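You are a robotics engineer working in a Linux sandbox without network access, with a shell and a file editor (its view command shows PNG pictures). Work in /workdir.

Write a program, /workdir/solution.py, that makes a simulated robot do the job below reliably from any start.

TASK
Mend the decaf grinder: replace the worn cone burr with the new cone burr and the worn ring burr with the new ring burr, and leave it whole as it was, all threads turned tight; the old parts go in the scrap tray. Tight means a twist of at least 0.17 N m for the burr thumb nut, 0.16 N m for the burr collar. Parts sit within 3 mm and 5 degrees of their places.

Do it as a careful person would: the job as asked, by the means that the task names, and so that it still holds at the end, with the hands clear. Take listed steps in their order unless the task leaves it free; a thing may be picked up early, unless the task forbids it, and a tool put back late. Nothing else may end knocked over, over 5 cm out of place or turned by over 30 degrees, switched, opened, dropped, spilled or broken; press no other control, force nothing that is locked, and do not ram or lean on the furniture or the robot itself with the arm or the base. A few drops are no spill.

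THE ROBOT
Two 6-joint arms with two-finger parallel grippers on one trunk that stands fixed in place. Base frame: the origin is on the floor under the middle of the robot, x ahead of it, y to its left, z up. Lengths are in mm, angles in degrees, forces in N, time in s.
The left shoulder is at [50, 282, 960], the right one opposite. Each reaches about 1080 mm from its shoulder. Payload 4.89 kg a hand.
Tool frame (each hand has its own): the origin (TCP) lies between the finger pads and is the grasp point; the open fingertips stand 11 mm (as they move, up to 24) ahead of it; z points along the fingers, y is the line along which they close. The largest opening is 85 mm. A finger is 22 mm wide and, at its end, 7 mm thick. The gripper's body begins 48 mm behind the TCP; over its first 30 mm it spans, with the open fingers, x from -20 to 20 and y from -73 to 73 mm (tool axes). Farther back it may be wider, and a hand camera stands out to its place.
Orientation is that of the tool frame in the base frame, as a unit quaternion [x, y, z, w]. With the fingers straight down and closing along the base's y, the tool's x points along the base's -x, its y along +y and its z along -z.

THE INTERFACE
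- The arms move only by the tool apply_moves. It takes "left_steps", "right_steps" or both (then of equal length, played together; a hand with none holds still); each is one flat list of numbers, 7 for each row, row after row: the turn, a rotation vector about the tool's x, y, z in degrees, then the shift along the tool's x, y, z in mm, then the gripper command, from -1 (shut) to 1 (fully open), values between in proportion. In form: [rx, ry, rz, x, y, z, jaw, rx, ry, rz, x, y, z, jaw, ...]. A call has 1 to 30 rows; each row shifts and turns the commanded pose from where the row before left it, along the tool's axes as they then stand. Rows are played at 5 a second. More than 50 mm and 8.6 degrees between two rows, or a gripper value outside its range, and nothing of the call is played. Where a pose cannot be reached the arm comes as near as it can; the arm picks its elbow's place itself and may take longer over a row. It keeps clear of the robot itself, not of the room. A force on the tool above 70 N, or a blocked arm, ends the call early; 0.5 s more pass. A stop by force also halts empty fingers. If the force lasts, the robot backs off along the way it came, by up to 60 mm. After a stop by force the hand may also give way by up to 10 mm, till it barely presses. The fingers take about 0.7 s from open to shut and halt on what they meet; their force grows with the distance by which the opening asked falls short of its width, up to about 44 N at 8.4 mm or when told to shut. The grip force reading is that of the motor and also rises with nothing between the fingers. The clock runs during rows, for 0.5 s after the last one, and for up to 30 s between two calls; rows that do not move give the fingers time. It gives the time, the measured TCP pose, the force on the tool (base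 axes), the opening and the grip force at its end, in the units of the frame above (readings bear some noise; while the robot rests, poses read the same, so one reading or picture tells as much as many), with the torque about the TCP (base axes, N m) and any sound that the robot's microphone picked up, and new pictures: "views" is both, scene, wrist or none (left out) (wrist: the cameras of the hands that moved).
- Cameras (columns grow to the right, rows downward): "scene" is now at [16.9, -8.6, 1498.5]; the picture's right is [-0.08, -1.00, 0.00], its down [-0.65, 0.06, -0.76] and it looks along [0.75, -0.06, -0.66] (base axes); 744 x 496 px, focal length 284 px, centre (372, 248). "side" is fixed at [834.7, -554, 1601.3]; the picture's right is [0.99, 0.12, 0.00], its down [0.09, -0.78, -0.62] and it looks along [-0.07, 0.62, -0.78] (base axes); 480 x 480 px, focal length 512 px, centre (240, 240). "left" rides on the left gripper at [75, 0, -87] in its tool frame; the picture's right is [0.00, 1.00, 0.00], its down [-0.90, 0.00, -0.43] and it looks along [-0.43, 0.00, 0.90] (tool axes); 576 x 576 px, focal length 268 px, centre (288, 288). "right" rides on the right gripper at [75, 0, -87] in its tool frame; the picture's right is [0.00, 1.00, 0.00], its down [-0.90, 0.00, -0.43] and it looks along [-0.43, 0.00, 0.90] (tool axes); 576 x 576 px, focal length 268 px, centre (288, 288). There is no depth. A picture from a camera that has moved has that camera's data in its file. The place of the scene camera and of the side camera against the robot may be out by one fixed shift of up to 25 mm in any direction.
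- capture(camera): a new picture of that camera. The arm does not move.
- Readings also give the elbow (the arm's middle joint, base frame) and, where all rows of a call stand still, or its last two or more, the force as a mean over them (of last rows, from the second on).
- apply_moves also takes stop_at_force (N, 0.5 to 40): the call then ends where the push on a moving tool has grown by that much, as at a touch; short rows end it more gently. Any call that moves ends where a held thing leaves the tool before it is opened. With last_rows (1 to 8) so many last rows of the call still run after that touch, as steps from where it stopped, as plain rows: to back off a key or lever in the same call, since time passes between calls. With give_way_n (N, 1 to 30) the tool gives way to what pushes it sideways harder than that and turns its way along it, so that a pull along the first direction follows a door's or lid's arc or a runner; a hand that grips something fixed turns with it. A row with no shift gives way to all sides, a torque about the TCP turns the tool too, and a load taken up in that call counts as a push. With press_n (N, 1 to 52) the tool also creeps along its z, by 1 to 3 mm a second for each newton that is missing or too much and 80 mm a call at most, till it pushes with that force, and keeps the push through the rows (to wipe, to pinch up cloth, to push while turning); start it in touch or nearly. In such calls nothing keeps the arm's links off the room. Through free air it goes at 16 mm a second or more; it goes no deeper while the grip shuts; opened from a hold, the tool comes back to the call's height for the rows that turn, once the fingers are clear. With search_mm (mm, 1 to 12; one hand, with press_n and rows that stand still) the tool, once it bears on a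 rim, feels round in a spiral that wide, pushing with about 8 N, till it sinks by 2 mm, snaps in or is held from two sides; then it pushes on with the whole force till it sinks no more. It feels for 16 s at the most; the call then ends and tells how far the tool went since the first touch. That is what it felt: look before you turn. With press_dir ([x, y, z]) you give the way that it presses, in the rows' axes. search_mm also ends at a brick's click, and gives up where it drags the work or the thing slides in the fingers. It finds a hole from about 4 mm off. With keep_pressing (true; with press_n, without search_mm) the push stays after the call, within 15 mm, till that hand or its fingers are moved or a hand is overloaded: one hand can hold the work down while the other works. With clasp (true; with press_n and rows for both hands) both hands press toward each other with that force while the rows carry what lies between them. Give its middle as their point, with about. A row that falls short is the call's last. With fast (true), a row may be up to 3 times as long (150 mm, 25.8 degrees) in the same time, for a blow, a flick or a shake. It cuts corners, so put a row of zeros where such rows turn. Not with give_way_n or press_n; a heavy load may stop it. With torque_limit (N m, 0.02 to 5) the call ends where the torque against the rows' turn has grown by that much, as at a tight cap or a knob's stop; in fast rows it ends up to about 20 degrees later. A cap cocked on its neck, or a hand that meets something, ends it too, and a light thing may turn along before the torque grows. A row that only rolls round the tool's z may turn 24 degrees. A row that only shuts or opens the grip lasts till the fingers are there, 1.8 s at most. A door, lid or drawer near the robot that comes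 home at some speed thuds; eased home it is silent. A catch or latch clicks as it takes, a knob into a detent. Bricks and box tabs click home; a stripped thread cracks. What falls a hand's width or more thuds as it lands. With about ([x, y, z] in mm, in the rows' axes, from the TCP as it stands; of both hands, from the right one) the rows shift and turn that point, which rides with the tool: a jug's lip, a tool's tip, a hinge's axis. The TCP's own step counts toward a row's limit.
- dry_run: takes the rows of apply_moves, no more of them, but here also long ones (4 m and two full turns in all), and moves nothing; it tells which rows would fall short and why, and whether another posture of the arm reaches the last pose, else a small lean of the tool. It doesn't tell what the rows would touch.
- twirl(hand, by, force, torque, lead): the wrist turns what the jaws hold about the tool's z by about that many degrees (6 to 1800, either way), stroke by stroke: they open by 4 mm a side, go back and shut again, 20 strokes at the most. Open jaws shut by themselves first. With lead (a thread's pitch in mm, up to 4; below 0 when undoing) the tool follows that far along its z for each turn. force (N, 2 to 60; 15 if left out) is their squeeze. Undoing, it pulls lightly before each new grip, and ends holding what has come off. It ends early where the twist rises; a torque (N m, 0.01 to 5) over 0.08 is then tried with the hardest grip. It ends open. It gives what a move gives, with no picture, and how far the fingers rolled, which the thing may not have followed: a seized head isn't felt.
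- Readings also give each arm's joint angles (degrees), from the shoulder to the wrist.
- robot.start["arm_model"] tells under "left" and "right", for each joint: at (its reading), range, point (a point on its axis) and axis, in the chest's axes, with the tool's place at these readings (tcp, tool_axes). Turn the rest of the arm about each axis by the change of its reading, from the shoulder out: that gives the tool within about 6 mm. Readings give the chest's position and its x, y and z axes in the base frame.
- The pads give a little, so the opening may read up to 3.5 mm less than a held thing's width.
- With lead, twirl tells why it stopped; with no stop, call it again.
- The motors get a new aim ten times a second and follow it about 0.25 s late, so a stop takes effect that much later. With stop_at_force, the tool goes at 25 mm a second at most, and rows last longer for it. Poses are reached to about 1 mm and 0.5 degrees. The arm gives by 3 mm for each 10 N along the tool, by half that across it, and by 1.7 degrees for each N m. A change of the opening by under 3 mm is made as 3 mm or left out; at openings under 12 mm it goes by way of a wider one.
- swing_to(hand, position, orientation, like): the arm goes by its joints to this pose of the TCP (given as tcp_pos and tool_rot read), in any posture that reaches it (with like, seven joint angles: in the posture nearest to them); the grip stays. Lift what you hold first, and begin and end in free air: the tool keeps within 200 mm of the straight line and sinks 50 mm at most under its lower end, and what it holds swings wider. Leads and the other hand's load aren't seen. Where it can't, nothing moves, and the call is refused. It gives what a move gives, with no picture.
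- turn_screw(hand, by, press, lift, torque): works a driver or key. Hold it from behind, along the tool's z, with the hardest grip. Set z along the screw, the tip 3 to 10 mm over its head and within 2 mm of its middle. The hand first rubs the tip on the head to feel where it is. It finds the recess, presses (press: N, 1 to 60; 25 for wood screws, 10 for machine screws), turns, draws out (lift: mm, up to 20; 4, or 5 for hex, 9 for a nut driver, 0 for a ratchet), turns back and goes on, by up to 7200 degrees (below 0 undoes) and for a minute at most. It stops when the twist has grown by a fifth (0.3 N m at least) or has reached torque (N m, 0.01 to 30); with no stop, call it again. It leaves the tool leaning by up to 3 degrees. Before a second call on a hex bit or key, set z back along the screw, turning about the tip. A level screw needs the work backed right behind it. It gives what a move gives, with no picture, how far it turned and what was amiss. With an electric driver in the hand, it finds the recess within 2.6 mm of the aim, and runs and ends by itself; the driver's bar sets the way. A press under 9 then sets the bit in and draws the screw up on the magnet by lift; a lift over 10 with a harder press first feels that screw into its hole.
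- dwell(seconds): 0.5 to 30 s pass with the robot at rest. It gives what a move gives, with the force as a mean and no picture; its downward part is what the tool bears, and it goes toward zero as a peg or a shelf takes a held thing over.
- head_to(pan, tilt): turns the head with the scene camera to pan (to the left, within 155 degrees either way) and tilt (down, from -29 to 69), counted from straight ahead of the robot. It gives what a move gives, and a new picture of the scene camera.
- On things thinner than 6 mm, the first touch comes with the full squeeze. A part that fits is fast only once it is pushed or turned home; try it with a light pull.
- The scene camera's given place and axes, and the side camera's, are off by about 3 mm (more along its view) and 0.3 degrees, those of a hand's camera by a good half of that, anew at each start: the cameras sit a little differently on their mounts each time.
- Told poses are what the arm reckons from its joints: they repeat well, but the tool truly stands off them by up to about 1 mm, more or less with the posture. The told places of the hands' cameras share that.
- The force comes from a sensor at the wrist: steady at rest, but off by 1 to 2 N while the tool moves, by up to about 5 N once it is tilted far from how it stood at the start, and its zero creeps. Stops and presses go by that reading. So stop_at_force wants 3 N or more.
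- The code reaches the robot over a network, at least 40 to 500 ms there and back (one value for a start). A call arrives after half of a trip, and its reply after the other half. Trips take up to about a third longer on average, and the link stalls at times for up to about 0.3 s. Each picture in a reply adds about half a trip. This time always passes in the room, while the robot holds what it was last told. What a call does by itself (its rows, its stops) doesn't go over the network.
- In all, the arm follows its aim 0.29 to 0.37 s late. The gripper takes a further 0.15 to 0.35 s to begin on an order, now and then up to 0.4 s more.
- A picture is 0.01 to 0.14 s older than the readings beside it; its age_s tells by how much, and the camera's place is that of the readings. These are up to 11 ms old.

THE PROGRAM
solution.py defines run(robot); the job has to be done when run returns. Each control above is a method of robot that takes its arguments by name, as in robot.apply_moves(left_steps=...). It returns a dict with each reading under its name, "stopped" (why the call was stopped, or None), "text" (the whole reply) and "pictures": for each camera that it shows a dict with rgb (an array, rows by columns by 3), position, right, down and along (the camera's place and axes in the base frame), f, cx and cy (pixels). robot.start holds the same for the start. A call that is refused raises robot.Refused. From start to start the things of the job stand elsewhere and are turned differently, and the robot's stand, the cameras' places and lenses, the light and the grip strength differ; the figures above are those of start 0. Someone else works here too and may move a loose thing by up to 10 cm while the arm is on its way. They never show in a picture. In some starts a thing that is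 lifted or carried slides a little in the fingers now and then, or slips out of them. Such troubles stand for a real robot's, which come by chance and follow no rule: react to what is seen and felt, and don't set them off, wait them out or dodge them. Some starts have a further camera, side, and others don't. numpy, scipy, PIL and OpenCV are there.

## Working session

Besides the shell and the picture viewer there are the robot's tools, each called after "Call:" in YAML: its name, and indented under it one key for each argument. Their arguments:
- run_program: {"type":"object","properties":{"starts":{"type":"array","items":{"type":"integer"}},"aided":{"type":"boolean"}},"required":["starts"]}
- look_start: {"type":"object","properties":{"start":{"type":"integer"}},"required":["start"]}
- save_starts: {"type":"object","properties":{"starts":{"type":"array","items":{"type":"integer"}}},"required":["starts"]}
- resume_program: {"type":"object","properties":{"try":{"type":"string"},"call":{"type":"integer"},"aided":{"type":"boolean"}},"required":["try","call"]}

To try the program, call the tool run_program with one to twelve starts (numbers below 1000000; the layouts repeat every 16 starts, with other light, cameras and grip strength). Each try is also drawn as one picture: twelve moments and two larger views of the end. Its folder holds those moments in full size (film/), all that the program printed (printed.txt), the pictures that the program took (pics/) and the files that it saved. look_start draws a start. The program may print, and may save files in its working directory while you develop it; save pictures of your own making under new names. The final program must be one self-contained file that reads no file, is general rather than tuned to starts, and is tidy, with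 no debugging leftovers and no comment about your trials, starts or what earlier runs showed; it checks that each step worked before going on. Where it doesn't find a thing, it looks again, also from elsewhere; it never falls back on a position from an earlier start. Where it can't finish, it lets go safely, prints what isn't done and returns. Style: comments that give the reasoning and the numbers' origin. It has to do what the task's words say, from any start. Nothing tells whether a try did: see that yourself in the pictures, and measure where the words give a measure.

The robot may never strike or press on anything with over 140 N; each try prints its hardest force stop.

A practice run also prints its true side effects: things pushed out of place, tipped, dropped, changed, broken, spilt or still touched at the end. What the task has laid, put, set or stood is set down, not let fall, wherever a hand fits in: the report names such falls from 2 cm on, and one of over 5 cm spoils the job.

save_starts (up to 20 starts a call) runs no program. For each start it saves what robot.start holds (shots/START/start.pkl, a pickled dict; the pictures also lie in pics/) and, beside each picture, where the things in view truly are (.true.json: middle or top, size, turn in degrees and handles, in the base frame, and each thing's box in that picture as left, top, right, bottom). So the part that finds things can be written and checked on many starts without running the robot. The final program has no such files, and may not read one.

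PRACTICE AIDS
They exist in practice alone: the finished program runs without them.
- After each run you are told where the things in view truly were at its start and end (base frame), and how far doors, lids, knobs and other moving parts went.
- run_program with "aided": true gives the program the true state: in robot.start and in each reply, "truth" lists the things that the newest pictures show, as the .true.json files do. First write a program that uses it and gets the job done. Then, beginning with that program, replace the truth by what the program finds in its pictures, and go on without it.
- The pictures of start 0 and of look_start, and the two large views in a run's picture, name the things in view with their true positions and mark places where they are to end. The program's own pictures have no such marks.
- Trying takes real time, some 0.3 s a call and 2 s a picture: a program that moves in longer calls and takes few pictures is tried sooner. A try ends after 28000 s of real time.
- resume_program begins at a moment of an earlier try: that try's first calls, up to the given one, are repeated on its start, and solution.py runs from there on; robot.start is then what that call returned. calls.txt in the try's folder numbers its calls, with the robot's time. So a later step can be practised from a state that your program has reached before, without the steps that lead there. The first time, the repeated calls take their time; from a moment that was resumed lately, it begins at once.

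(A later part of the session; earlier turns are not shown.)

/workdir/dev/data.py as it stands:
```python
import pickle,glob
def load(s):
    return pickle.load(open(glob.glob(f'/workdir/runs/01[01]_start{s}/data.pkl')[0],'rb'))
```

```bash
cd /workdir && cat src/50_look.py
```

```text
# ---------------------------------------------------------------- looking round

class Scout:
    """Moves the hands about and keeps the picture of the bench up to date."""

    def __init__(self, robot, parts):
        self.link = Link(robot)
        self.arms = [Arm(self.link, name) for name in ("left", "right")]
        self.bench, self.worker = Bench(parts), None

    def move(self, arm, p, R, mm=25.0, **options):
        """A straight move; says whether it was stopped. A part that slips out is a setback."""
        stopped = arm.follow([(p, R)], mm, **options)
        self.check_grip(arm)
        return stopped

    def check_grip(self, arm):
        part = arm.load
        if part and arm.width < part.waist - 5:
            part.foot, part.R = self.bench.ground(arm.pos + arm.rot @ part.hold[0]), np.eye(3)
            part.hold, part.fell, arm.load = None, True, None
            raise Setback("the %s slipped out of the fingers" % part.name)

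    def travel(self, arm, p, R):
        for other in self.arms:
            if other is not arm:
                self.park(other)
        self.go(arm, p, R)

    def go(self, arm, p, R):
        arm.parked = False
        for via, Q in self.bench.route(arm, (p, R)):
            if np.linalg.norm(via - arm.pos) > 1.5 or np.abs(Q - arm.rot).max() > 0.03:
                stopped = self.move(arm, via, Q, 25 if arm.load else 40)
                if stopped:
                    raise Setback("the %s hand was stopped: %s" % (arm.name, stopped))

    def park(self, arm):
        if not arm.parked:
            self.go(arm, arm.rest, FLIP)
            arm.parked = True

    def look(self, arm, target, distance, yaw=0.0, aside=0.0):
        if not arm.load and arm.opening < 80:
            arm.jaws(85)
        self.travel(arm, *self.bench.vantage(arm, target, distance, yaw, aside))
        return arm.picture([arm.load.skin(*arm.load.hold, 4.0)] if arm.load else [])

    def arm_for(self, place):
        """The working hand if it gets there with a lean of some 15 degrees, else the nearer."""
        return max(self.arms, key=lambda arm: min(arm.spare_reach(place + 50 * UP, FLIP) + 60, 0)
                   + (arm is self.worker))

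    def set_grinder(self, foot):
        self.bench.grinder = foot
        for part in self.bench.parts:
            if part.fitted:
                part.foot, part.R = foot + part.seat * UP, turn(UP, self.bench.grinder_yaw)

    def overview(self):
        """Views of the whole table, from well above anything on it, and the grinder in them."""
        for arm in self.arms:
            arm.jaws(85)
            arm.follow([(arm.rest, FLIP)], 40)
        for x, y, lean in ((790, 150, 10), (700, 100, 20), (760, 260, 5)):
            views = []
            for arm in self.arms:
                arm.follow([(np.array([x, arm.side * y, 1060.0]), down(0, lean))], 40)
                views.append(arm.picture())
                arm.follow([(arm.rest, FLIP)], 40)
                arm.parked = True
            foot, score = find_grinder(views)
            if score > 0.45:
                self.set_grinder(foot)
                return views
        raise Trouble("the grinder was not found")

    def measure_grinder(self):
        """Finds the grinder's axis and height, and the error of both cameras with it."""
        bench = self.bench
        arm = self.worker = max(self.arms, key=lambda arm: arm.spare_reach(bench.grinder + 160 * UP, FLIP))
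        foot, score = find_grinder([self.look(arm, bench.grinder + NUT_TOP * UP, 90, yaw, 25) for yaw in (-60, 60)])
        if score < 0.5:
            raise Setback("that was not the grinder")
        self.set_grinder(foot)
        # A camera's height is the one error that rolling the wrist doesn't show, so the nut is touched.
        arm.jaws(0)
        top, R = foot + (NUT_TOP + tip_ahead(0)) * UP, down(arm.bearing(foot))
        self.travel(arm, top + 16 * UP, R)
        touched = self.move(arm, top - 12 * UP, R, 1.5, stop_at_force=4)
        self.set_grinder(foot + (arm.pos - top)[2] * UP)
        self.move(arm, arm.pos + 16 * UP, R)
        if not touched:
            raise Setback("the nut was not felt")
        for arm in sorted(self.arms, key=lambda arm: arm is self.worker):
            views = [self.look(arm, bench.grinder + NUT_TOP * UP, 28, yaw, aside)
                     for yaw, aside in ((90, 75), (90, -25), (0, 0), (-90, -25), (-90, 75))]
            arm.camera.reset()
            foot, met = calibrate(nut_outline, bench.grinder + NUT_SEAT * UP, views)
            self.set_grinder(foot - NUT_SEAT * UP)
        if met < 0.45:
            raise Setback("the nut's outline does not fit")
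        return views

    def measure_yaw(self, near, others=()):
        """The turn of the grinder's body, which is also that of the slots for the ring's tabs."""
        bench = self.bench
        _, yaw, _ = best_turn(body_outline, bench.grinder, np.arange(0, 360, 2), [*near, *others], 0, 1.5)
        _, R, _ = fit(body_outline, bench.grinder, turn(UP, yaw), near, (1, 1, 1, 0, 0, 3), (5, 4, 3, 3))
        bench.grinder_yaw = float(np.degrees(np.arctan2(R[1, 0], R[0, 0])))
        self.set_grinder(bench.grinder)

    def measure_board(self, views):
        bench = self.bench
        tray, tray_yaw, score = find_tray(views, bench.level)
        if score < 0.5:
            raise Setback("the scrap tray was not found")
        board, board_yaw, _ = find_board(views, bench.grinder, tray)
        bench.tray, bench.tray_yaw, bench.board, bench.board_yaw = tray, tray_yaw, board, board_yaw

    def sweep(self, back=0.0, yaw=0.0):
        """Views along the board, near enough to tell the parts."""
        places = self.bench.board + np.array([[back, y, 0] for y in (220, 80, -60, -200)]) @ turn(UP, self.bench.board_yaw).T
        nearest = [max(self.arms, key=lambda arm: arm.spare_reach(p, FLIP)) for p in places]
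        return [self.look(arm, p, 200, yaw, 25) for arm, p in zip(nearest, places)]

    def survey(self):
        """Finds the grinder, the tray and the board; returns views of the board."""
        for _ in range(3):
            try:
                high = self.overview()
                near = self.measure_grinder()
                self.measure_board(high)
                low = self.sweep()
                self.measure_board(high + low)
                self.measure_yaw(near, low)
                return high + low
            except Setback as why:
                print("looking again:", why)
        raise Trouble("the bench could not be made out")

    def flange_outline(self, eye):
        """The bright flange's rim, as far as the parts on the grinder leave it to be seen."""
        points, tangents = circle(FLANGE, BURR_SEAT, 72)
        rays = points[:, None] + np.linspace(0.01, 0.4, 40)[:, None] * (eye - points)[:, None]
        seen = np.ones(len(points), bool)
        for part in self.bench.parts:
            if part.fitted:
                seen &= ~part.shape.inside(rays - part.seat * UP, 1.0).any(1)
        return points[seen], tangents[seen]

    def check_grinder(self):
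        """Makes sure that the grinder stands where it stood, or finds it anew."""
        bench, arm, level = self.bench, self.worker, np.eye(3)
        view = self.look(arm, bench.grinder + BURR_SEAT * UP, 85, 0, 50 if arm.load else 30)
        foot, score = best_shift(self.flange_outline, bench.grinder, level, [view], 5, 0.25)
        if score > 0.5 and bench.off_axis(foot) < 0.9:
            return
        if score <= 0.5 or bench.off_axis(foot) > 4:
            views = [self.look(arm, bench.grinder + BURR_SEAT * UP, 170, yaw, 50) for yaw in (-50, 50)]
            foot, score = best_shift(self.flange_outline, bench.grinder, level, views, 120, 1.0)
            if score < 0.45:
                raise Setback("the grinder is not to be seen")
            self.set_grinder(foot)
        views = [self.look(arm, foot + BURR_SEAT * UP, 85, yaw, 50) for yaw in (-90, 0, 90)]
        self.set_grinder(fit(self.flange_outline, foot, level, views, (3, 3, 0, 0, 0, 0))[0])
        self.measure_yaw(views)

    def check_tray(self, arm):
        bench = self.bench
        view = self.look(arm, bench.tray, 130, 0, 70)
        tray, yaw, score = best_turn(tray_outline, bench.tray, bench.tray_yaw + np.arange(-3, 4), [view], 6, 0.75)
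        if score < 0.6:
            tray, yaw, score = find_tray(self.sweep(), bench.level)
            if score < 0.5:
                raise Setback("the scrap tray is not to be seen")
            for part in bench.parts:
                if part.foot is not None and bench.in_tray(part.foot) > 0:
                    part.foot = tray + turn(UP, yaw - bench.tray_yaw) @ (part.foot - bench.tray)
        bench.tray, bench.tray_yaw = tray, yaw

    def is_bare(self, arm, part, spot):
        """Whether nothing has been moved on to this spot of the board; notes it if so."""
        view = self.look(arm, spot, 130, 0, 70)
        places = spot + 13 * UP + grid(70, 2.0)
        busy = busy_places([view], places, 2.0)
        busy[(np.linalg.norm(places - spot, axis=-1) > part.radius + 25) | (self.bench.standing(places, part) < 25)] = 0
        if busy.max() < 0.35:
            return True
        self.bench.strays.append(self.bench.ground(places[np.unravel_index(busy.argmax(), busy.shape)]))
        return False

    def ways_to_lie(self, part, near):
        """Sets of axes that a part may have here, each with what it rests on; likeliest first."""
        bench = self.bench
        ground = bench.ground(near)
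        yield [UP], ground
        if abs(bench.on_board(near)) < part.radius + 15:
            table = ground + (bench.level - BOARD_THICK - ground[2]) * UP
            yield [UP], table + (BOARD_THICK if ground[2] < bench.level - 1 else 0) * UP
            yield tilted(16, 12) + tilted(32, 24), table

    def inspect(self, part, near):
        """Looks for a part close to this place, from three sides; says whether it is there."""
        shape, arm = part.shape, self.arm_for(near)
        target = self.bench.ground(near) + shape.height / 2 * UP
        views = [self.look(arm, target, 60, yaw) for yaw in (-70, 0, 70)]
        best = (0.0, None, None)
        for axes, support in self.ways_to_lie(part, near):
            _, foot, R = guess_pose(shape, axes, views, support, 22, 0.8, 1)
            if foot is None:
                continue
            loose = (3, 3, 0.5, 0, 0, 0) if len(axes) == 1 else (3, 3, 3, 8, 8, 8)
            foot, R, _ = fit(shape.outline, foot, R, views, loose, (5, 4, 3, 2, 1.5))
            score = best_shift(shape.outline, foot, R, views, 0, 1)[1]
            best = max(best, (score, foot, R), key=lambda b: b[0])
            if score > 0.7:
                break
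        score, foot, R = best
        if score < 0.55:
            return False
        if shape is RING:
            R, _ = find_tabs(foot, R, views)
        part.foot, part.R = foot, R
        self.bench.strays = [s for s in self.bench.strays if np.linalg.norm(s - foot) > 45]
        return True

    def candidates(self, part, views):
        """The places in these views that might be the part, likeliest first."""
        bench = self.bench
        places = bench.ground(bench.board + grid(BOARD / 2 + 60, 2.0) @ turn(UP, bench.board_yaw).T) + 13 * UP
        busy = busy_places(views, places, 2.0)
        strays, bench.strays = bench.strays, []
        busy[(bench.standing(places, part) < 8) | (bench.on_body(places) > -8)] = 0
        bench.strays = strays
        peaks = (busy == ndimage.maximum_filter(busy, 13)) & (busy > 0.2)
        ranked = []
        for i in np.argsort(-busy[peaks])[:8]:
            place = bench.ground(places[peaks][i])
            score, foot, _ = max((guess_pose(part.shape, axes, views, support, 20, 1.5, 1)
                                  for axes, support in self.ways_to_lie(part, place)), key=lambda g: g[0])
            ranked.append((score + busy[peaks][i] / 4, foot if score > 0.55 else place))
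        return [place for _, place in sorted(ranked, key=lambda r: -r[0])[:4]]

    def search(self, part, views=None):
        """Finds a part anywhere on the board, looking from other places if need be."""
        last, part.foot = part.foot, None
        for back, yaw in ((0, 0), (70, 60), (-70, -60)):
            for place in self.candidates(part, views or self.sweep(back, yaw)):
                try:
                    if self.inspect(part, place):
                        return
                except Setback as why:
                    print("passing over a place:", why)
            views = None
        part.foot = last
        raise Trouble("the %s was not found" % part.name)

    def gauge(self, part, view):
        """How far above its seat a part stands on the grinder's axis, and how well it shows."""
        seat, level = self.bench.grinder + part.seat * UP, np.eye(3)
        shifts = np.arange(-2, 16, 0.25)[:, None, None] * UP
        score = scan(part.shape.outline, seat, level, [view], shifts)[:, 0]
        foot, _, _ = fit(part.shape.outline, seat + shifts[score.argmax(), 0], level, [view],
                         (0.2, 0.2, 3, 0, 0, 0), (2, 1.5, 1.5))
        return (foot - seat)[2], score.max()

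    def check_hold(self, arm, part):
        """Sees how the part sits between the fingers; returns how far its foot has crept.
        The pads centre it, so it can only slide across and along them, or pivot."""
        view, (foot, R), outline = arm.picture().from_tool(), part.hold, part.shape.outline
        shifts, pads = grid((1.5, 12), 0.5)[..., [0, 2, 1]], (tip_ahead(part.waist) - 5) * UP
        best = (-1.0, foot, R)
        for pivot in range(-30, 31, 3):
            Q = turn([0, 1, 0], pivot)
            at = pads + Q @ (foot - pads)
            score = scan(outline, at, Q @ R, [view], shifts) - (np.linalg.norm(shifts, axis=-1) + abs(pivot) / 2) / 150
            best = max(best, (score.max(), at + shifts.reshape(-1, 3)[score.argmax()], Q @ R), key=lambda b: b[0])
        slid = np.linalg.norm(best[1] - foot) > 1.6 or angle_between(best[2][:, 2], R[:, 2]) > 4
        start, loose = (best[1:], (0.1, 0.3, 3, 0, 2, 0)) if slid else ((foot, R), (0.3, 0.3, 0.1, 0, 0.2, 0))
        part.hold = fit(outline, *start, [view], loose, (3, 2, 1.5, 1.5))[:2]
        return np.linalg.norm(part.hold[0] - foot)
```

```bash
cd /workdir && cat src/60_work.py src/90_run.py; cat dev/hooks.py; cat dev/lg.sh; cat dev/lib.py; ls dev runs; nproc
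```

```text
# ---------------------------------------------------------------- the work

TIGHT = 0.25        # N m: half as much again as the task's 0.16 and 0.17, for the sensor's drift


class Mender(Scout):
    """Takes parts off, sets them down and fits them."""

    def locate(self, part):
        """Brings a part's place up to date, and notes when it sits on its seat."""
        bench = self.bench
        if part.fitted:
            self.check_grinder()
            return
        if bench.off_axis(part.foot) < 3:
            rise, score = self.gauge(part, self.look(self.worker, part.middle, 45))
            if score > 0.4:
                part.foot, part.R = bench.grinder + (part.seat + rise) * UP, turn(UP, bench.grinder_yaw)
                part.fitted = rise < part.lead_in + 2.5
                return
        if not self.inspect(part, part.middle):
            self.search(part)

    def plan(self, part, goal, relays):
        """The arm, the hold and the next stop. Where no hand can both take the part and
        bring it to its goal without much leaning, it goes by way of the board."""
        bench = self.bench
        takers = [self.worker] if part.fitted else self.arms
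        bringers = [self.worker] if goal == "seat" else takers
        spots = bench.spots(part, goal, [self.worker])
        direct, way = bench.taking(bringers, part, spots, 25 if goal == "seat" else 40)
        if direct < 30 + 30 * relays or goal == "board" and way:
            return (*way, goal)
        cost, other_way = bench.taking(takers, part, bench.spots(part, "relay", self.arms), 50)
        if way and direct < cost + 15:
            return (*way, goal)
        if other_way is None:
            raise Trouble("there is no way to take the %s" % part.name)
        return (*other_way, "relay")

    def pick(self, arm, part, hold):
        p, tool = tool_pose(hold, part.foot, part.R)
        back = part.backing(hold) * tool[:, 2]
        self.travel(arm, p - back, tool)
        arm.jaws(part.opening)
        if not part.fitted:
            foot, score = best_shift(part.shape.outline, part.foot, part.R, [arm.picture()], 6, 0.3)
            if score < 0.4 or np.linalg.norm(foot - part.foot) > 4:
                raise Setback("the %s is no longer where it was" % part.name)
            p, part.foot = p + foot - part.foot, foot
        arm.settle(p - back, tool, 0.6)
        blocked = self.move(arm, p, tool, 4, stop_at_force=6)
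        if not blocked and part.fitted and part.pitch:
            self.unscrew(part, hold)
        if blocked or abs(arm.jaws(part.waist - 10) - part.waist) > 3:
            arm.jaws(part.opening)
            self.move(arm, arm.pos - back, arm.rot)
            raise Setback("the fingers did not close on the %s" % part.name)
        foot, R = (part.foot - arm.pos) @ arm.rot, arm.rot.T @ part.R
        square = turn([1, 0, 0], np.degrees(np.arctan2(R[1, 2], R[2, 2])) + 180) if abs(R[2, 2]) > 0.5 else np.eye(3)
        part.hold, part.fitted, arm.load = (foot * [1, 0, 1], square @ R), False, part
        if self.move(arm, arm.pos + self.bench.lift(part.foot) * UP, arm.rot, 4, stop_at_force=25):
            raise Setback("the %s does not come free" % part.name)

    def put(self, arm, part, goal):
        bench, looked = self.bench, False
        for _ in range(8):
            spots = bench.spots(part, goal, self.arms if goal == "relay" else [self.worker])
            pose = bench.placing(arm, part, part.hold, spots)[1]
            if pose is None:
                raise Setback("the %s can't be set down as it is held" % part.name)
            if not looked:
                looked = self.check_place(arm, part, goal, pose[0])
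                continue
            p, tool = tool_pose(part.hold, *pose)
            self.travel(arm, p + bench.lift(pose[0]) * UP, tool)
            if self.check_hold(arm, part) > 1.6:
                continue
            if self.lower(arm, part, *pose, seat=goal == "seat"):
                self.release(arm)
                return
            if goal != "seat":
                bench.strays.append(pose[0])
        raise Setback("the %s would not go down on to its place" % part.name)

    def check_place(self, arm, part, goal, spot):
        if goal == "seat":
            self.check_grinder()
        elif goal == "tray":
            self.check_tray(arm)
        else:
            return self.is_bare(arm, part, spot)
        return True

    def lower(self, arm, part, foot, R, seat):
        """Lowers a part till it rests. If it rests too high, it is lifted again."""
        p, tool = tool_pose(part.hold, foot, R)
        above = p + self.bench.lift(foot) * UP
        arm.settle(above, tool, 0.4 if seat else 1.0)
        touched = self.move(arm, p - 8 * UP, tool, 2, stop_at_force=4)
        if seat and touched and arm.pos[2] > p[2] + 2.5:
            self.feel_in(arm, part, p)
        if touched and arm.pos[2] < p[2] + (2.5 if seat else 5):
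            return True
        self.move(arm, np.array([*arm.pos[:2], above[2]]), tool, 5)
        return False

    def feel_in(self, arm, part, home):
        """Feels for the way on to the seat. A ring whose tabs ride on the holder's wall is
        turned to and fro; anything else bears on a rim and is moved round in a spiral."""
        axis = -UP @ arm.rot
        press = {"press_n": 5, "press_dir": axis.tolist()}
        if part.shape is RING and arm.pos[2] - home[2] < HOLDER_TOP - BURR_SEAT + 1.5:
            for degrees in (4, -8, 12, -16):
                rows = [[*(axis * np.sign(degrees)), 0, 0, 0]] * abs(degrees)
                arm.play(rows, about=part.hold[0].tolist(), torque_limit=0.15, **press)
                if arm.pos[2] < home[2] + 2.5:
                    break
        if arm.pos[2] > home[2] + 2.5:
            arm.play([[0] * 6] * 3, **{**press, "press_n": 8, "search_mm": 4})
        self.check_grip(arm)

    def release(self, arm):
        part, hold = arm.load, arm.load.hold
        part.foot, part.R = arm.pos + arm.rot @ hold[0], arm.rot @ hold[1]
        part.hold, part.fell, arm.load = None, False, None
        arm.jaws(part.opening)
        self.move(arm, arm.pos - part.backing(hold) * arm.rot[:, 2], arm.rot, 10)

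    def empty_hands(self):
        """Sets down whatever is held, on free board if it can."""
        for arm in self.arms:
            for _ in range(2):
                try:
                    if arm.load:
                        self.put(arm, arm.load, "board")
                except Setback as why:
                    print("while setting down:", why)
            if arm.load:
                arm.follow([(arm.pos - (arm.pos[2] - self.bench.level) * UP, arm.rot)], 3, stop_at_force=4)
                self.release(arm)

    def deliver(self, part, goal):
        """Brings a part to its "seat", into the "tray" or on to the "board"."""
        relays = 0
        for _ in range(12):
            try:
                self.locate(part)
                if goal == "seat" and part.fitted:
                    return
                arm, hold, stop = self.plan(part, goal, relays)
                self.pick(arm, part, hold)
                self.put(arm, part, stop)
                if stop == goal != "seat":
                    return
                relays += stop == "relay"
            except Setback as why:
                print("trying again:", why)
                self.empty_hands()
        raise Trouble("the %s could not be brought to the %s" % (part.name, goal))

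    def twirl(self, **arguments):
        """Turns what the working hand is round; returns why that ended."""
        arm = self.worker
        stopped = self.link.call("twirl", hand=arm.name, **arguments)["stopped"] or ""
        arm.opening = arm.width
        return stopped

    def centre_on(self, part, yaw=None):
        """Sets the open fingers square round a threaded part again, since the hand drifts
        a little with each stroke. Returns how far the part stands above its seat."""
        arm, bench = self.worker, self.bench
        arm.jaws(part.opening)
        rise, score = self.gauge(part, arm.picture())
        if score < 0.35:
            self.move(arm, arm.pos + (part.shape.height + 10) * UP, arm.rot, 5)
            part.fitted = False
            raise Setback("the %s is not to be seen on its thread" % part.name)
        part.foot = bench.grinder + (part.seat + rise) * UP
        p = part.foot + (part.tip_heights[0] + tip_ahead(part.waist)) * UP
        R = down(yaw_of(arm.rot) if yaw is None else yaw)
        arm.follow([(p, R)])
        arm.settle(p, R, 0.5)
        return rise

    def unscrew(self, part, hold):
        """Undoes a threaded part; ends with the part free and in the fingers."""
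        arm, rise, effort = self.worker, part.foot[2] - self.bench.level - part.seat, {"force": 25}
        for _ in range(12):
            above = arm.pos[2] - part.foot[2]
            if "come off" in self.twirl(by=-1800, lead=-part.pitch, **effort):
                part.foot = np.array([*self.bench.grinder[:2], arm.pos[2] - above])
                return
            before, rise = rise, self.centre_on(part)
            effort = {"force": 25} if rise > before + part.pitch / 2 else {"force": 45, "torque": 1.0}
        raise Trouble("the %s does not come off" % part.name)

    def start_thread(self, part):
        """Half a turn under a light push makes the thread take."""
        arm = self.worker
        self.centre_on(part, arm.bearing(part.foot) + 90)
        arm.jaws(part.waist - 10)
        arm.play([[0] * 6] * 3, press_n=5)
        arm.play([[0, 0, 20, 0, 0, 0]] * 9, press_n=5, torque_limit=0.15)

    def tighten(self, part):
        """Screws a part down; says whether it came tight on its seat."""
        arm = self.worker
        p = part.foot + (part.tip_heights[0] + tip_ahead(part.waist)) * UP
        R = down(arm.bearing(p) + 90)
        self.travel(arm, p + (part.shape.height + 5) * UP, R)
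        arm.jaws(part.opening)
        arm.settle(p + (part.shape.height + 5) * UP, R, 0.6)
        if self.move(arm, p, R, 4, stop_at_force=6):
            raise Setback("the fingers do not go round the %s" % part.name)
        self.start_thread(part)
        rise, tight = self.centre_on(part), False
        for _ in range(10):
            tight = "torque" in self.twirl(by=1800, force=25, lead=part.pitch, torque=TIGHT)
            before, rise = rise, self.centre_on(part)
            if tight:
                break
            if rise > before - part.pitch / 2 and rise > part.lead_in - 2:
                self.start_thread(part)
                rise = self.centre_on(part)
        self.move(arm, arm.pos + (part.shape.height + 5) * UP, arm.rot, 10)
        return tight and rise < 1.5

    def screw_on(self, part):
        """Fits a threaded part. One that binds before it is down is taken off and started afresh."""
        for _ in range(3):
            self.deliver(part, "seat")
            try:
                if self.tighten(part):
                    return
            except Setback as why:
                print("trying again:", why)
            self.deliver(part, "board")
        raise Trouble("the %s does not go tight on its seat" % part.name)

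def run(robot):
    # Waists are the parts' widths where they are taken. The lowest tip height keeps the
    # fingers off what is under the part; higher ones are for a leaning hand.
    collar = Part("collar", COLLAR, COLLAR_SEAT, 60.0, (10, 13, 16, 19), pitch=2.0, lead_in=6.0)
    nut = Part("nut", NUT, NUT_SEAT, 25.2, (3, 5, 7, 9), pitch=1.25, lead_in=7.5)
    worn_ring, new_ring = (Part(age + " ring burr", RING, BURR_SEAT, 45.8, (9, 12, 14, 16)) for age in ("worn", "new"))
    worn_cone, new_cone = (Part(age + " cone burr", CONE, BURR_SEAT, 18.6, (18,)) for age in ("worn", "new"))
    for part in (collar, worn_ring, nut, worn_cone):
        part.fitted = True
    mender = Mender(robot, [collar, worn_ring, nut, worn_cone, new_cone, new_ring])

    def find_things():
        views = mender.survey()
        for part in (new_ring, new_cone):
            mender.search(part, views)

    steps = [("find the grinder and the new burrs", find_things),
             ("take the collar off", lambda: mender.deliver(collar, "board")),
             ("put the worn ring burr in the tray", lambda: mender.deliver(worn_ring, "tray")),
             ("take the nut off", lambda: mender.deliver(nut, "board")),
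             ("put the worn cone burr in the tray", lambda: mender.deliver(worn_cone, "tray")),
             ("fit the new cone burr", lambda: mender.deliver(new_cone, "seat")),
             ("screw the nut tight", lambda: mender.screw_on(nut)),
             ("fit the new ring burr", lambda: mender.deliver(new_ring, "seat")),
             ("screw the collar tight", lambda: mender.screw_on(collar))]
    try:
        while steps:
            steps[0][1]()
            print("done:", steps.pop(0)[0])
    except (Trouble, robot.Refused) as why:
        print("stopping:", why)
        print("not done:", "; ".join(name for name, _ in steps))
    try:
        if mender.bench.grinder is not None:
            mender.empty_hands()
            for arm in mender.arms:
                mender.park(arm)
    except (Trouble, robot.Refused) as why:
        print("the hands could not be drawn back:", why)


# ======== dev hooks
import pickle, time as _time, os, sys, traceback
np.set_printoptions(precision=1, suppress=True, linewidth=200)
_S = dict(n=0, truth={}, pics=0, link=None)
_print = print
def log(*a):
    L = _S['link']
    with open('log.txt', 'a') as f: _print(f"[{_S['n']} t{L.reading['time'] if L else 0:.0f}]", *a, file=f)
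def print(*a):
    log('##', *a)
    if a[0] != 'done:' and _S.setdefault('k', 0) < 4: _S['k'] += 1; _print(_S['n'], str(' '.join(map(str, a)))[:90])
_call = Link.call
def call(self, control, **k):
    _S['link'] = self
    r = _call(self, control, **k); _S['n'] += 1
    for t in r.get('truth') or []: _S['truth'][t['name']] = t
    if _S['n'] > 900: raise RuntimeError('too long')
    extra = ' | '.join(l for l in r['text'].split('\n') if not l.startswith(('left_', 'right_', 'chest', 'head', 'time', 'stopped', 'left j', 'right j')) and control != 'capture')
    if r['stopped'] or extra:
        h = k.get('hand') or ('left' if 'left_steps' in k else 'right')
        log('   ', control, {a: b for a, b in k.items() if a not in ('left_steps', 'right_steps', 'hand', 'press_dir', 'about')}, r[h + '_tcp_pos'], 'F', r[h + '_ft_force'], 'T', r[h + '_torque'][2], 'w', r[h + '_grip_width'], '|', (r['stopped'] or '')[:70], '|', extra[:150])
    return r
Link.call = call
_NAMES = {'collar': 'burr collar', 'nut': 'burr thumb nut'}
def true_of(part):
    t = _S['truth'].get(_NAMES.get(part.name, part.name))
    return f"true {t['centre']} y{t['yaw']} t{t.get('tilt')}" if t else ''
def wrap_(owner, name, after):
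    f = owner[name] if isinstance(owner, dict) else getattr(owner, name)
    def g(*a, **k):
        r = f(*a, **k); s = after(r, *a, **k)
        if s: log(name, s)
        return r
    if isinstance(owner, dict): owner[name] = g
    else: setattr(owner, name, g)
G = globals()
def caller(): return sys._getframe(3).f_code.co_name
_pic = Arm.picture
def picture(self, hidden=()):
    v = _pic(self, hidden); p = self.link.reading['pictures'][self.name]
    pickle.dump(dict({k: p[k] for k in ('position', 'right', 'down', 'along', 'f', 'cx', 'cy')}, jpg=cv2.imencode('.png', np.asarray(p['rgb']))[1], hand=self.name, tcp=self.pos, R=self.rot, width=self.width, error=self.camera.error.copy(), hidden=hidden, truth=self.link.reading.get('truth'), hold=self.load and self.load.hold, load=self.load and self.load.name), open(f"v{_S['n']}.pkl", 'wb'))
    return v
Arm.picture = picture
def yw(R): return round(float(np.degrees(np.arctan2(R[1, 0], R[0, 0]))), 1)
def hold_s(h): return f"{h[0]} pivot {np.degrees(np.arctan2(h[1][0, 2], -h[1][2, 2])):.1f}"
wrap_(G, 'find_grinder', lambda r, v: f"{r[0]} {r[1]:.2f}")
wrap_(G, 'calibrate', lambda r, o, f, v: f"{r[0]} {r[1]:.2f} {v[0].camera.error[:3]}")
wrap_(G, 'find_tabs', lambda r, *a: f"{yw(r[0])} x{r[1]:.1f}")
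wrap_(G, 'best_shift', lambda r, o, f, *a: caller() != 'calibrate' and f"{caller()} {r[0] - f} {r[1]:.2f}")
wrap_(G, 'best_turn', lambda r, o, f, *a: caller() == 'check_tray' and f"tray {r[0] - f} {r[1]:.1f} {r[2]:.2f}")
wrap_(Scout, 'measure_yaw', lambda r, s, *a: f"{s.bench.grinder_yaw:.1f} board {s.bench.board} {s.bench.board_yaw:.1f} tray {s.bench.tray} {s.bench.tray_yaw:.1f} worker {s.worker.name}")
wrap_(Scout, 'inspect', lambda r, s, p, n: f"{p.name} near {n} {r} " + (f"{p.middle} tilt {angle_between(p.R[:, 2], UP):.0f} {true_of(p)}" if r else ''))
wrap_(Scout, 'is_bare', lambda r, s, a, p, spot: f"{spot} {r}")
wrap_(Scout, 'gauge', lambda r, s, p, v: f"{p.name} {r[0]:.2f} q {r[1]:.2f} {true_of(p)}")
wrap_(Scout, 'check_hold', lambda r, s, a, p: f"{p.name} crept {r:.1f} {hold_s(p.hold)} mid {a.pos + a.rot @ (p.hold[0] + p.hold[1][:, 2] * p.shape.height / 2)} {true_of(p)}")
wrap_(Mender, 'plan', lambda r, s, p, g, n: f"{p.name} -> {r[2]} by {r[0].name} {hold_s(r[1])}")
wrap_(Mender, 'pick', lambda r, s, a, p, h: f"{p.name} w {a.width} {hold_s(p.hold)}")
wrap_(Mender, 'lower', lambda r, s, a, p, f, R, seat: f"{p.name} {r} at {f} off {a.pos + a.rot @ p.hold[0] - f}")
_RESUME = None
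def checkpoint(name):
    f = getattr(Mender, name)
    def g(self, part, *a):
        if sys._getframe(1).f_code.co_name == '<lambda>':
            key = (name, part.name, *a)
            if _RESUME and not _S.get('resumed'):
                st = pickle.load(open(_RESUME, 'rb'))
                if st['key'] != key: return
                _S['resumed'] = True; _S['n'] = st['n']
                for p, d in zip(self.bench.parts, st['parts']): p.__dict__.update(d)
                self.bench.__dict__.update(st['bench'])
                for arm, (e, o, pk) in zip(self.arms, st['arms']): arm.camera.error, arm.opening, arm.parked = e, o, pk
                self.worker = self.arms[st['worker']]
            log('=====', *key)
            pickle.dump(dict(key=key, n=_S['n'], parts=[{k: getattr(p, k) for k in ('foot', 'R', 'fitted', 'fell')} for p in self.bench.parts], bench={k: v for k, v in self.bench.__dict__.items() if k != 'parts'}, arms=[(x.camera.error, x.opening, x.parked) for x in self.arms], worker=self.arms.index(self.worker)), open(f"state{_S['n']}.pkl", 'wb'))
        return f(self, part, *a)
    setattr(Mender, name, g)
checkpoint('deliver'); checkpoint('screw_on')
_run = run
def run(robot):
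    if _RESUME:
        Scout.survey = lambda s: None
        _search = Scout.search
        Scout.search = lambda s, *a: _search(s, *a) if _S.get('resumed') else None
    t = _time.time()
    try: _run(robot)
    except Exception: log(traceback.format_exc()); _print('CRASH', traceback.format_exc()[-200:])
    log('END real', round(_time.time() - t), 'cpu', round(_time.process_time()))
#!/bin/bash
# lg.sh run from to : compact log
awk -v a=${2:-0} -v b=${3:-9999} '{n=substr($1,2)+0; if(n>=a&&n<=b) print}' /workdir/runs/$1/log.txt | sed "s/apply_moves/mv/; s/stopped in row [0-9]* ([a-z]* hand): the force on the tool changed.*/touch/; s/'//g; s/stop_at_force: /saf/; s/fingers rolled/rolled/; s/  */ /g; s/the twist at the wrist rose to the torque asked for/TIGHT/" | cut -c1-${W:-190}
import sys,glob,pickle,copy,functools
sys.path.insert(0,'/workdir/dev')
import numpy as np, cv2
from scipy.spatial.transform import Rotation
from scipy import ndimage
from data import load
for f in sorted(glob.glob('/workdir/src/[1-8]*.py')): exec(compile(open(f).read(),f,'exec'))
def mk(p,cam): return View(p,cam,p['tcp'],p['R'],p.get('width',85))
def views(s):
    V,T=load(s); cams={h:HandCamera() for h in ('left','right')}
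    return {k:mk(p,cams[p['hand']]) for k,p in V.items()},T
def overlay(v,pts,centre,r=50,sc=5,gamma=0.7):
    u,w=np.round(v.project(np.array(centre,float))).astype(int)
    im=cv2.copyMakeBorder(v.rgb,300,300,300,300,cv2.BORDER_CONSTANT)[w+300-r:w+300+r,u+300-r:u+300+r]
    im=np.clip(255*(im/max(np.percentile(im,99.5),1))**gamma,0,255).astype(np.uint8)
    im=cv2.resize(im,None,fx=float(sc),fy=float(sc),interpolation=cv2.INTER_CUBIC)
    if pts is not None and len(pts):
        for q in (v.project(pts)-[u-r,w-r]+0.5)*sc-0.5: cv2.circle(im,(int(round(q[0])),int(round(q[1]))),1,(0,255,0),-1)
    return im
def sheet(ims,cols,out='/tmp/a.png'):
    H=max(i.shape[0] for i in ims);W=max(i.shape[1] for i in ims)
    ims=[cv2.copyMakeBorder(i,0,H-i.shape[0],0,W-i.shape[1],cv2.BORDER_CONSTANT) for i in ims]
    while len(ims)%cols: ims.append(ims[0]*0)
    cv2.imwrite(out,np.vstack([np.hstack(ims[i:i+cols]) for i in range(0,len(ims),cols)])[...,::-1])
def world(o,foot,R,v):
    p,t=o(R.T@(v.eye-foot)); return foot+p@R.T
np.set_printoptions(precision=2,suppress=True,linewidth=160)
def V(run,n,hide=True):
    p=pickle.load(open(glob.glob(f'/workdir/runs/{run}*/v{n}.pkl')[0],'rb')); p['rgb']=cv2.imdecode(p['jpg'],1)
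    cam=HandCamera(); cam.error=p['error']; v=View(p,cam,p['tcp'],p['R'],p['width'],p['hidden'] if hide else ()); v.raw=p
    return v
dev:
base.py
collect.py
data.py
e1.py
e2.py
e3.py
e4.py
e5.py
e6.py
e7.py
e8.py
hooks.py
lg.sh
lib.py
t1.py
t10.py
t11.py
t12.py
t13.py
t14.py
t15.py
t16.py
t2.py
t3.py
t4.py
t5.py
t6.py
t7.py
t8.py
t9.py
view.py

runs:
002_start0
003_start0
004_start0
005_start0
006_start0
007_start0
008_start0
009_start0
010_start0
010_start1
010_start2
010_start3
010_start4
010_start5
010_start6
010_start7
011_start10
011_start11
011_start12
011_start13
011_start14
011_start15
011_start8
011_start9
012_start0
013_start0
014_start0
014_start1
014_start10
014_start13
014_start2
014_start3
014_start7
014_start9
015_start11
015_start3
015_start4
015_start5
015_start6
015_start8
2
```

```bash
cd /workdir && W=170 dev/lg.sh 014_start9 | tail -75; ls runs/014_start9 | head -20; cat runs/014_start9/printed.txt
```

```text
[69 t162] ## done: find the grinder and the new burrs
[69 t162] ===== deliver collar board
[72 t170] best_shift check_grinder [0. 0. 0.] 0.98
[72 t170] plan collar -> board by right [ 0. 0. 29.1] pivot 0.0
[76 t248] twirl {by: -1800, lead: -2.0, force: 25} [897.1, -99.8, 886.1] F [0.1, -0.2, -0.3] T -0.02 w 74.0 | | rolled: -870.0 | strokes: 6
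[78 t250] gauge collar 4.91 q 0.78 true [896.0, -100.0, 874.0] y51.0 t0
[80 t284] twirl {by: -1800, lead: -2.0, force: 25} [896.5, -99.6, 891.3] F [-0.1, -0.2, -0.6] T 0.0 w 60.0 | it has come off its thread and is still held | rolled: -360.0
[82 t288] pick collar w 60.0 [ 1.5 -0. 29.2] pivot -0.1
[86 t296] is_bare [860.9 22.8 772. ] True
[89 t300] check_hold collar crept 2.8 [ 2.5 0.1 26.6] pivot 0.5 mid [860.3 21.7 809.1] true [862.0, 23.0, 805.0] y-50.0 t0
[93 t310] check_hold collar crept 5.7 [ 1.7 0.1 32.2] pivot -2.5 mid [860.1 21.1 799.6] true [860.0, 21.0, 802.0] y145.0 t0
[97 t319] check_hold collar crept 1.8 [ 0.1 -0.2 33.3] pivot -2.2 mid [861.8 23.9 805. ] true [861.0, 23.0, 808.0] y-50.0 t2
[101 t324] check_hold collar crept 2.5 [-1.3 -0.7 31.3] pivot 1.0 mid [861.6 23. 808.1] true [860.0, 22.0, 809.0] y-50.0 t2
[105 t333] check_hold collar crept 3.2 [-2.3 -0.5 34.3] pivot 0.7 mid [860.7 21.6 802.8] true [862.0, 23.0, 807.0] y130.0 t1
[109 t343] check_hold collar crept 3.2 [-1.3 -0.9 31.3] pivot 1.2 mid [860.9 21.7 809.6] true [859.0, 21.0, 811.0] y-50.0 t1
[113 t352] check_hold collar crept 0.5 [-1.2 -0.4 31.3] pivot 1.3 mid [861.1 22.5 806.1] true [862.0, 23.0, 807.0] y134.0 t2
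[114 t356] mv {saf4} [862.2, 23.0, 802.6] F [0.3, 0.7, 0.8] T 0.03 w 58.8 | touch
[114 t356] lower collar True at [860.9 22.8 772. ] off [ 0.5 0.1 -0.7]
[116 t359] ## done: take the collar off
[116 t359] ===== deliver worn ring burr tray
[120 t367] best_shift check_grinder [0.8 0.5 0. ] 0.97
[126 t380] measure_yaw -99.3 board [923.5 -58.3 772. ] -1.0 tray [ 884.5 -263.1 772. ] 178.7 worker right
[126 t380] plan worn ring burr -> tray by right [ 1.2 0. 35.8] pivot -5.0
[131 t394] pick worn ring burr w 45.5 [ 1.4 -0. 35.6] pivot -4.9
[135 t399] best_turn tray [1.5 0. 0. ] 178.7 0.96
[138 t403] check_hold worn ring burr crept 0.8 [ 0.6 0. 35.5] pivot -5.0 mid [ 885.9 -271.9 819.2] true [884.0, -271.0, 819.0] y-175.0 t0
[139 t408] mv {saf4} [884.3, -270.0, 811.4] F [0.2, -0.1, 1.1] T 0.01 w 45.5 | touch
[139 t408] lower worn ring burr True at [ 885.8 -271.1 776. ] off [ 0.5 -0.2 -0.1]
[141 t411] ## done: put the worn ring burr in the tray
[141 t411] ===== deliver nut board
[145 t417] best_shift check_grinder [-0.5 0. 0. ] 0.98
[145 t417] plan nut -> relay by right [ 0. 0. 33.1] pivot 0.0
[154 t502] twirl {by: -1800, lead: -1.25, force: 25} [896.4, -99.5, 911.1] F [-0.5, -0.1, 0.4] T 0.0 w 37.2 | | rolled: -870.0 | strokes: 6
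[156 t504] gauge nut 4.00 q 0.80 true [896.0, -100.0, 884.0] y53.0 t0
[163 t576] twirl {by: -1800, lead: -1.25, force: 25} [896.5, -100.0, 907.5] F [-0.7, 0.8, -0.4] T 0.01 w 36.0 | | rolled: -720.0 | strokes: 5
[165 t578] gauge nut 6.39 q 0.81 true [896.0, -100.0, 887.0] y53.0 t0
[168 t643] twirl {by: -1800, lead: -1.25, force: 25} [896.6, -99.9, 915.3] F [0.3, 1.1, -0.4] T 0.01 w 24.0 | it has come off its thread and is still held | rolled: -720.
[170 t646] pick nut w 24.0 [ 1.5 -0. 27. ] pivot 0.7
[171 t649] mv {} [882.4, -28.9, 920.0] F [0.1, 0.1, 0.1] T 0.0 w 14.8 | stopped in row 8 (right hand): the held thing left the tool; the comma | 
[171 t649] ## trying again: the nut slipped out of the fingers
[179 t665] best_shift inspect [0. 0. 0.] 0.12
[179 t665] inspect nut near [885.1 -29.4 779.5] False 
[199 t705] best_shift inspect [0. 0. 0.] 0.12
[199 t705] best_shift inspect [0. 0. 0.] 0.25
[199 t705] best_shift inspect [0. 0. 0.] 0.24
[199 t705] inspect nut near [918.4 225.8 772. ] False 
[210 t727] best_shift inspect [0. 0. 0.] 0.06
[210 t727] inspect nut near [877.6 292.5 760. ] False 
[220 t745] best_shift inspect [0. 0. 0.] 0.17
[220 t745] inspect nut near [ 926.8 -214.4 776. ] False 
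[226 t757] best_shift inspect [0. 0. 0.] 0.23
[226 t757] inspect nut near [ 845. -313. 776.] False 
[250 t802] best_shift inspect [0. 0. 0.] 0.26
[250 t802] best_shift inspect [0. 0. 0.] 0.23
[250 t802] best_shift inspect [0. 0. 0.] 0.36
[250 t802] inspect nut near [944.9 253.3 760. ] False 
[262 t825] best_shift inspect [0. 0. 0.] 0.11
[262 t825] inspect nut near [813.4 283.6 760. ] False 
[274 t846] best_shift inspect [0. 0. 0.] 0.08
[274 t846] best_shift inspect [0. 0. 0.] 0.12
[274 t846] best_shift inspect [0. 0. 0.] 0.17
[274 t846] inspect nut near [1006.4 -347.8 772. ] False 
[287 t872] best_shift inspect [0. 0. 0.] 0.12
[287 t872] inspect nut near [927.6 291.6 760. ] False 
[309 t910] best_shift inspect [0. 0. 0.] 0.11
[309 t910] inspect nut near [766.8 248.4 760. ] False 
[321 t930] best_shift inspect [0. 0. 0.] 0.08
[321 t930] inspect nut near [743. 256.8 760. ] False 
[330 t948] best_shift inspect [0. 0. 0.] 0.24
[330 t948] inspect nut near [ 846.8 -213. 776. ] False 
[336 t960] best_shift inspect [0. 0. 0.] 0.11
[336 t960] inspect nut near [ 925. -314.4 776. ] False 
[336 t960] ## stopping: the nut was not found
[336 t960] ## not done: take the nut off; put the worn cone burr in the tray; fit the new cone burr; screw the nut tight; fit the new ring burr; screw the collar tight
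[337 t964] END real 1325 cpu 73
calls.txt
film
film.png
log.txt
pics
printed.txt
solution.py
state116.pkl
state141.pkl
state69.pkl
v101.pkl
v105.pkl
v109.pkl
v113.pkl
v12.pkl
v120.pkl
v122.pkl
v124.pkl
v126.pkl
v135.pkl
171 trying again: the nut slipped out of the fingers
336 stopping: the nut was not found
336 not done: take the nut off; put the worn cone burr in the tray; fit the new cone burr; scr
```

```bash
cd /workdir && W=175 dev/lg.sh 014_start1 190 999 | head -120
```

```text
[194 t683] best_shift inspect [0. 0. 0.] 0.72
[194 t683] inspect new cone burr near [726.7 8.3 785.5] True [726.7 8.3 785.5] tilt 0 true [726.0, 8.0, 785.0] y122.0 t0
[194 t683] plan new cone burr -> seat by right [ 0. 0. 42.4] pivot 0.0
[198 t690] best_shift pick [0.3 0. 0. ] 0.81
[206 t701] pick new cone burr w 19.2 [-0.5 0. 42.2] pivot 0.4
[209 t706] best_shift check_grinder [ 0.5 -0.2 0. ] 0.97
[211 t708] check_hold new cone burr crept 0.3 [-0.4 0.3 42.2] pivot 0.3 mid [ 814.5 -115.9 904. ] true [813.0, -116.0, 903.0] y112.0 t0
[217 t720] mv {saf4} [814.8, -116.3, 890.6] F [0.3, -0.2, 0.8] T 0.02 w 18.8 | touch
[217 t720] lower new cone burr True at [ 814.7 -116.2 847.9] off [ 0.3 -0. 0.5]
[222 t726] gauge new cone burr 1.11 q 0.59 true [814.0, -117.0, 861.0] y113.0 t0
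[222 t726] ## done: fit the new cone burr
[222 t726] ===== screw_on nut
[230 t740] best_shift inspect [0. 0. 0.] 0.79
[230 t740] inspect nut near [ 849.3 -262. 781.2] True [ 849.3 -262. 780.1] tilt 0 true [848.0, -262.0, 779.0] y-105.0 t0
[230 t740] plan nut -> seat by right [ 0. 0. 27.1] pivot 0.0
[234 t747] best_shift pick [0.3 0.3 0. ] 0.75
[242 t758] pick nut w 24.0 [-0.6 -0. 26.6] pivot -0.1
[245 t762] best_shift check_grinder [ 0.2 -0.2 0. ] 0.97
[247 t764] check_hold nut crept 1.5 [-1.6 -0.2 27.7] pivot 1.7 mid [ 815.8 -115.8 896.9] true [814.0, -116.0, 897.0] y-85.0 t1
[253 t773] mv {saf4} [814.1, -116.9, 913.2] F [0.2, 0.1, 1.2] T 0.01 w 24.0 | touch
[254 t779] mv {press_n: 8, search_mm: 4} [814.8, -115.8, 908.4] F [-0.6, -0.1, 0.8] T 0.01 w 24.0 | stopped in row 3 (right hand): it sank and bears again, or is held fro | th
[254 t779] lower nut True at [ 814.7 -116.2 881.4] off [ 0.5 0.3 -0.7]
[259 t785] gauge nut 8.14 q 0.71 true [813.0, -116.0, 889.0] y-85.0 t0
[264 t794] gauge nut 8.14 q 0.81 true [813.0, -116.0, 889.0] y-85.0 t0
[274 t808] gauge nut 7.34 q 0.77 true [813.0, -116.0, 888.0] y95.0 t0
[281 t883] twirl {by: 1800, force: 25, lead: 1.25, torque: 0.25} [813.5, -116.4, 906.7] F [0.0, 0.1, -0.6] T -0.01 w 37.6 | | rolled: 960.0 | strokes: 6
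[283 t885] gauge nut 4.21 q 0.74 true [813.0, -116.0, 885.0] y-145.0 t0
[285 t951] twirl {by: 1800, force: 25, lead: 1.25, torque: 0.25} [813.4, -116.1, 903.1] F [0.1, 0.0, 0.2] T 0.01 w 37.6 | | rolled: 900.0 | strokes: 6
[287 t953] gauge nut 1.13 q 0.73 true [813.0, -116.0, 882.0] y33.0 t0
[289 t980] twirl {by: 1800, force: 25, lead: 1.25, torque: 0.25} [813.6, -116.6, 902.4] F [0.2, 0.0, 0.0] T -0.02 w 37.2 | TIGHT | rolled: 129.0 | strokes: 3
[291 t982] gauge nut 0.98 q 0.78 true [813.0, -116.0, 881.0] y-99.0 t0
[298 t991] ## done: screw the nut tight
[298 t991] ===== deliver new ring burr seat
[307 t1005] best_shift inspect [0. 0. 0.] 0.73
[307 t1005] find_tabs 107.0 x1.8
[307 t1005] inspect new ring burr near [802.3 -3.8 784.4] True [802.5 -3.6 784.2] tilt 0 true [801.0, -4.0, 784.0] y107.0 t0
[307 t1005] plan new ring burr -> seat by right [ 0. 0. 33.9] pivot 0.0
[311 t1010] best_shift pick [-0.3 0. 0. ] 0.81
[314 t1016] pick new ring burr w 45.6 [-0.1 -0. 33.7] pivot -0.2
[318 t1022] best_shift check_grinder [ 0.5 -0.2 0. ] 0.97
[320 t1025] check_hold new ring burr crept 2.8 [-2.4 -0.3 35.2] pivot 1.7 mid [ 816.2 -114.8 900.8] true [814.0, -117.0, 903.0] y94.0 t0
[322 t1027] check_hold new ring burr crept 0.1 [-2.4 -0.5 35.2] pivot 1.7 mid [ 814.6 -116.6 903. ] true [813.0, -118.0, 904.0] y94.0 t1
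[328 t1038] mv {saf4} [813.9, -115.8, 890.1] F [0.7, 2.7, -1.7] T -0.02 w 45.6 | touch
[329 t1040] mv {torque_limit: 0.15, press_n: 5} [813.7, -116.2, 885.9] F [0.4, 0.3, -1.1] T 0.0 w 45.6 | stopped in row 4 (right hand): the torque grew by the amount asked; th
[330 t1042] mv {torque_limit: 0.15, press_n: 5} [813.7, -116.0, 881.8] F [-0.1, 0.4, 0.7] T 0.0 w 45.6 | stopped in row 8 (right hand): the torque grew by the amount asked; th
[330 t1042] lower new ring burr True at [ 814.7 -116.2 847.9] off [ 0.4 1.3 -1.3]
[335 t1049] gauge new ring burr 0.44 q 0.69 true [813.0, -116.0, 860.0] y97.0 t0
[335 t1049] ## done: fit the new ring burr
[335 t1049] ===== screw_on collar
[343 t1062] best_shift inspect [0. 0. 0.] 0.80
[343 t1062] inspect collar near [721.3 160.3 792.5] True [722.7 160.8 791.3] tilt 0 true [722.0, 161.0, 791.0] y-70.0 t0
[343 t1062] plan collar -> seat by right [ 0. 0. 29.1] pivot 0.0
[346 t1067] best_shift pick [ 0. -0.3 0. ] 0.84
[350 t1075] pick collar w 58.8 [ 0.4 -0. 29. ] pivot 0.2
[354 t1082] best_shift check_grinder [ 0.5 -0.2 0. ] 0.96
[356 t1084] check_hold collar crept 0.4 [ 0.1 -0.3 29. ] pivot 0.2 mid [ 814.5 -116.2 908.9] true [814.0, -116.0, 909.0] y-81.0 t0
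[360 t1093] mv {saf4} [814.8, -116.1, 885.5] F [-0.7, -1.8, -3.2] T 0.01 w 58.8 | touch
[360 t1093] lower collar True at [ 814.7 -116.2 855.9] off [ 0.1 -0.2 0.6]
[365 t1099] gauge collar 6.87 q 0.83 true [814.0, -116.0, 875.0] y-80.0 t0
[371 t1110] gauge collar 6.45 q 0.73 true [814.0, -116.0, 875.0] y-80.0 t0
[382 t1125] gauge collar 5.72 q 0.75 true [814.0, -116.0, 874.0] y99.0 t0
[387 t1204] twirl {by: 1800, force: 25, lead: 2.0, torque: 0.25} [813.9, -116.7, 880.9] F [0.2, -0.1, 0.0] T 0.0 w 74.8 | TIGHT | rolled: 906.0 | strokes: 7
[389 t1206] gauge collar 0.48 q 0.78 true [814.0, -116.0, 869.0] y-89.0 t0
[392 t1210] ## done: screw the collar tight
[394 t1215] END real 1781 cpu 61
```

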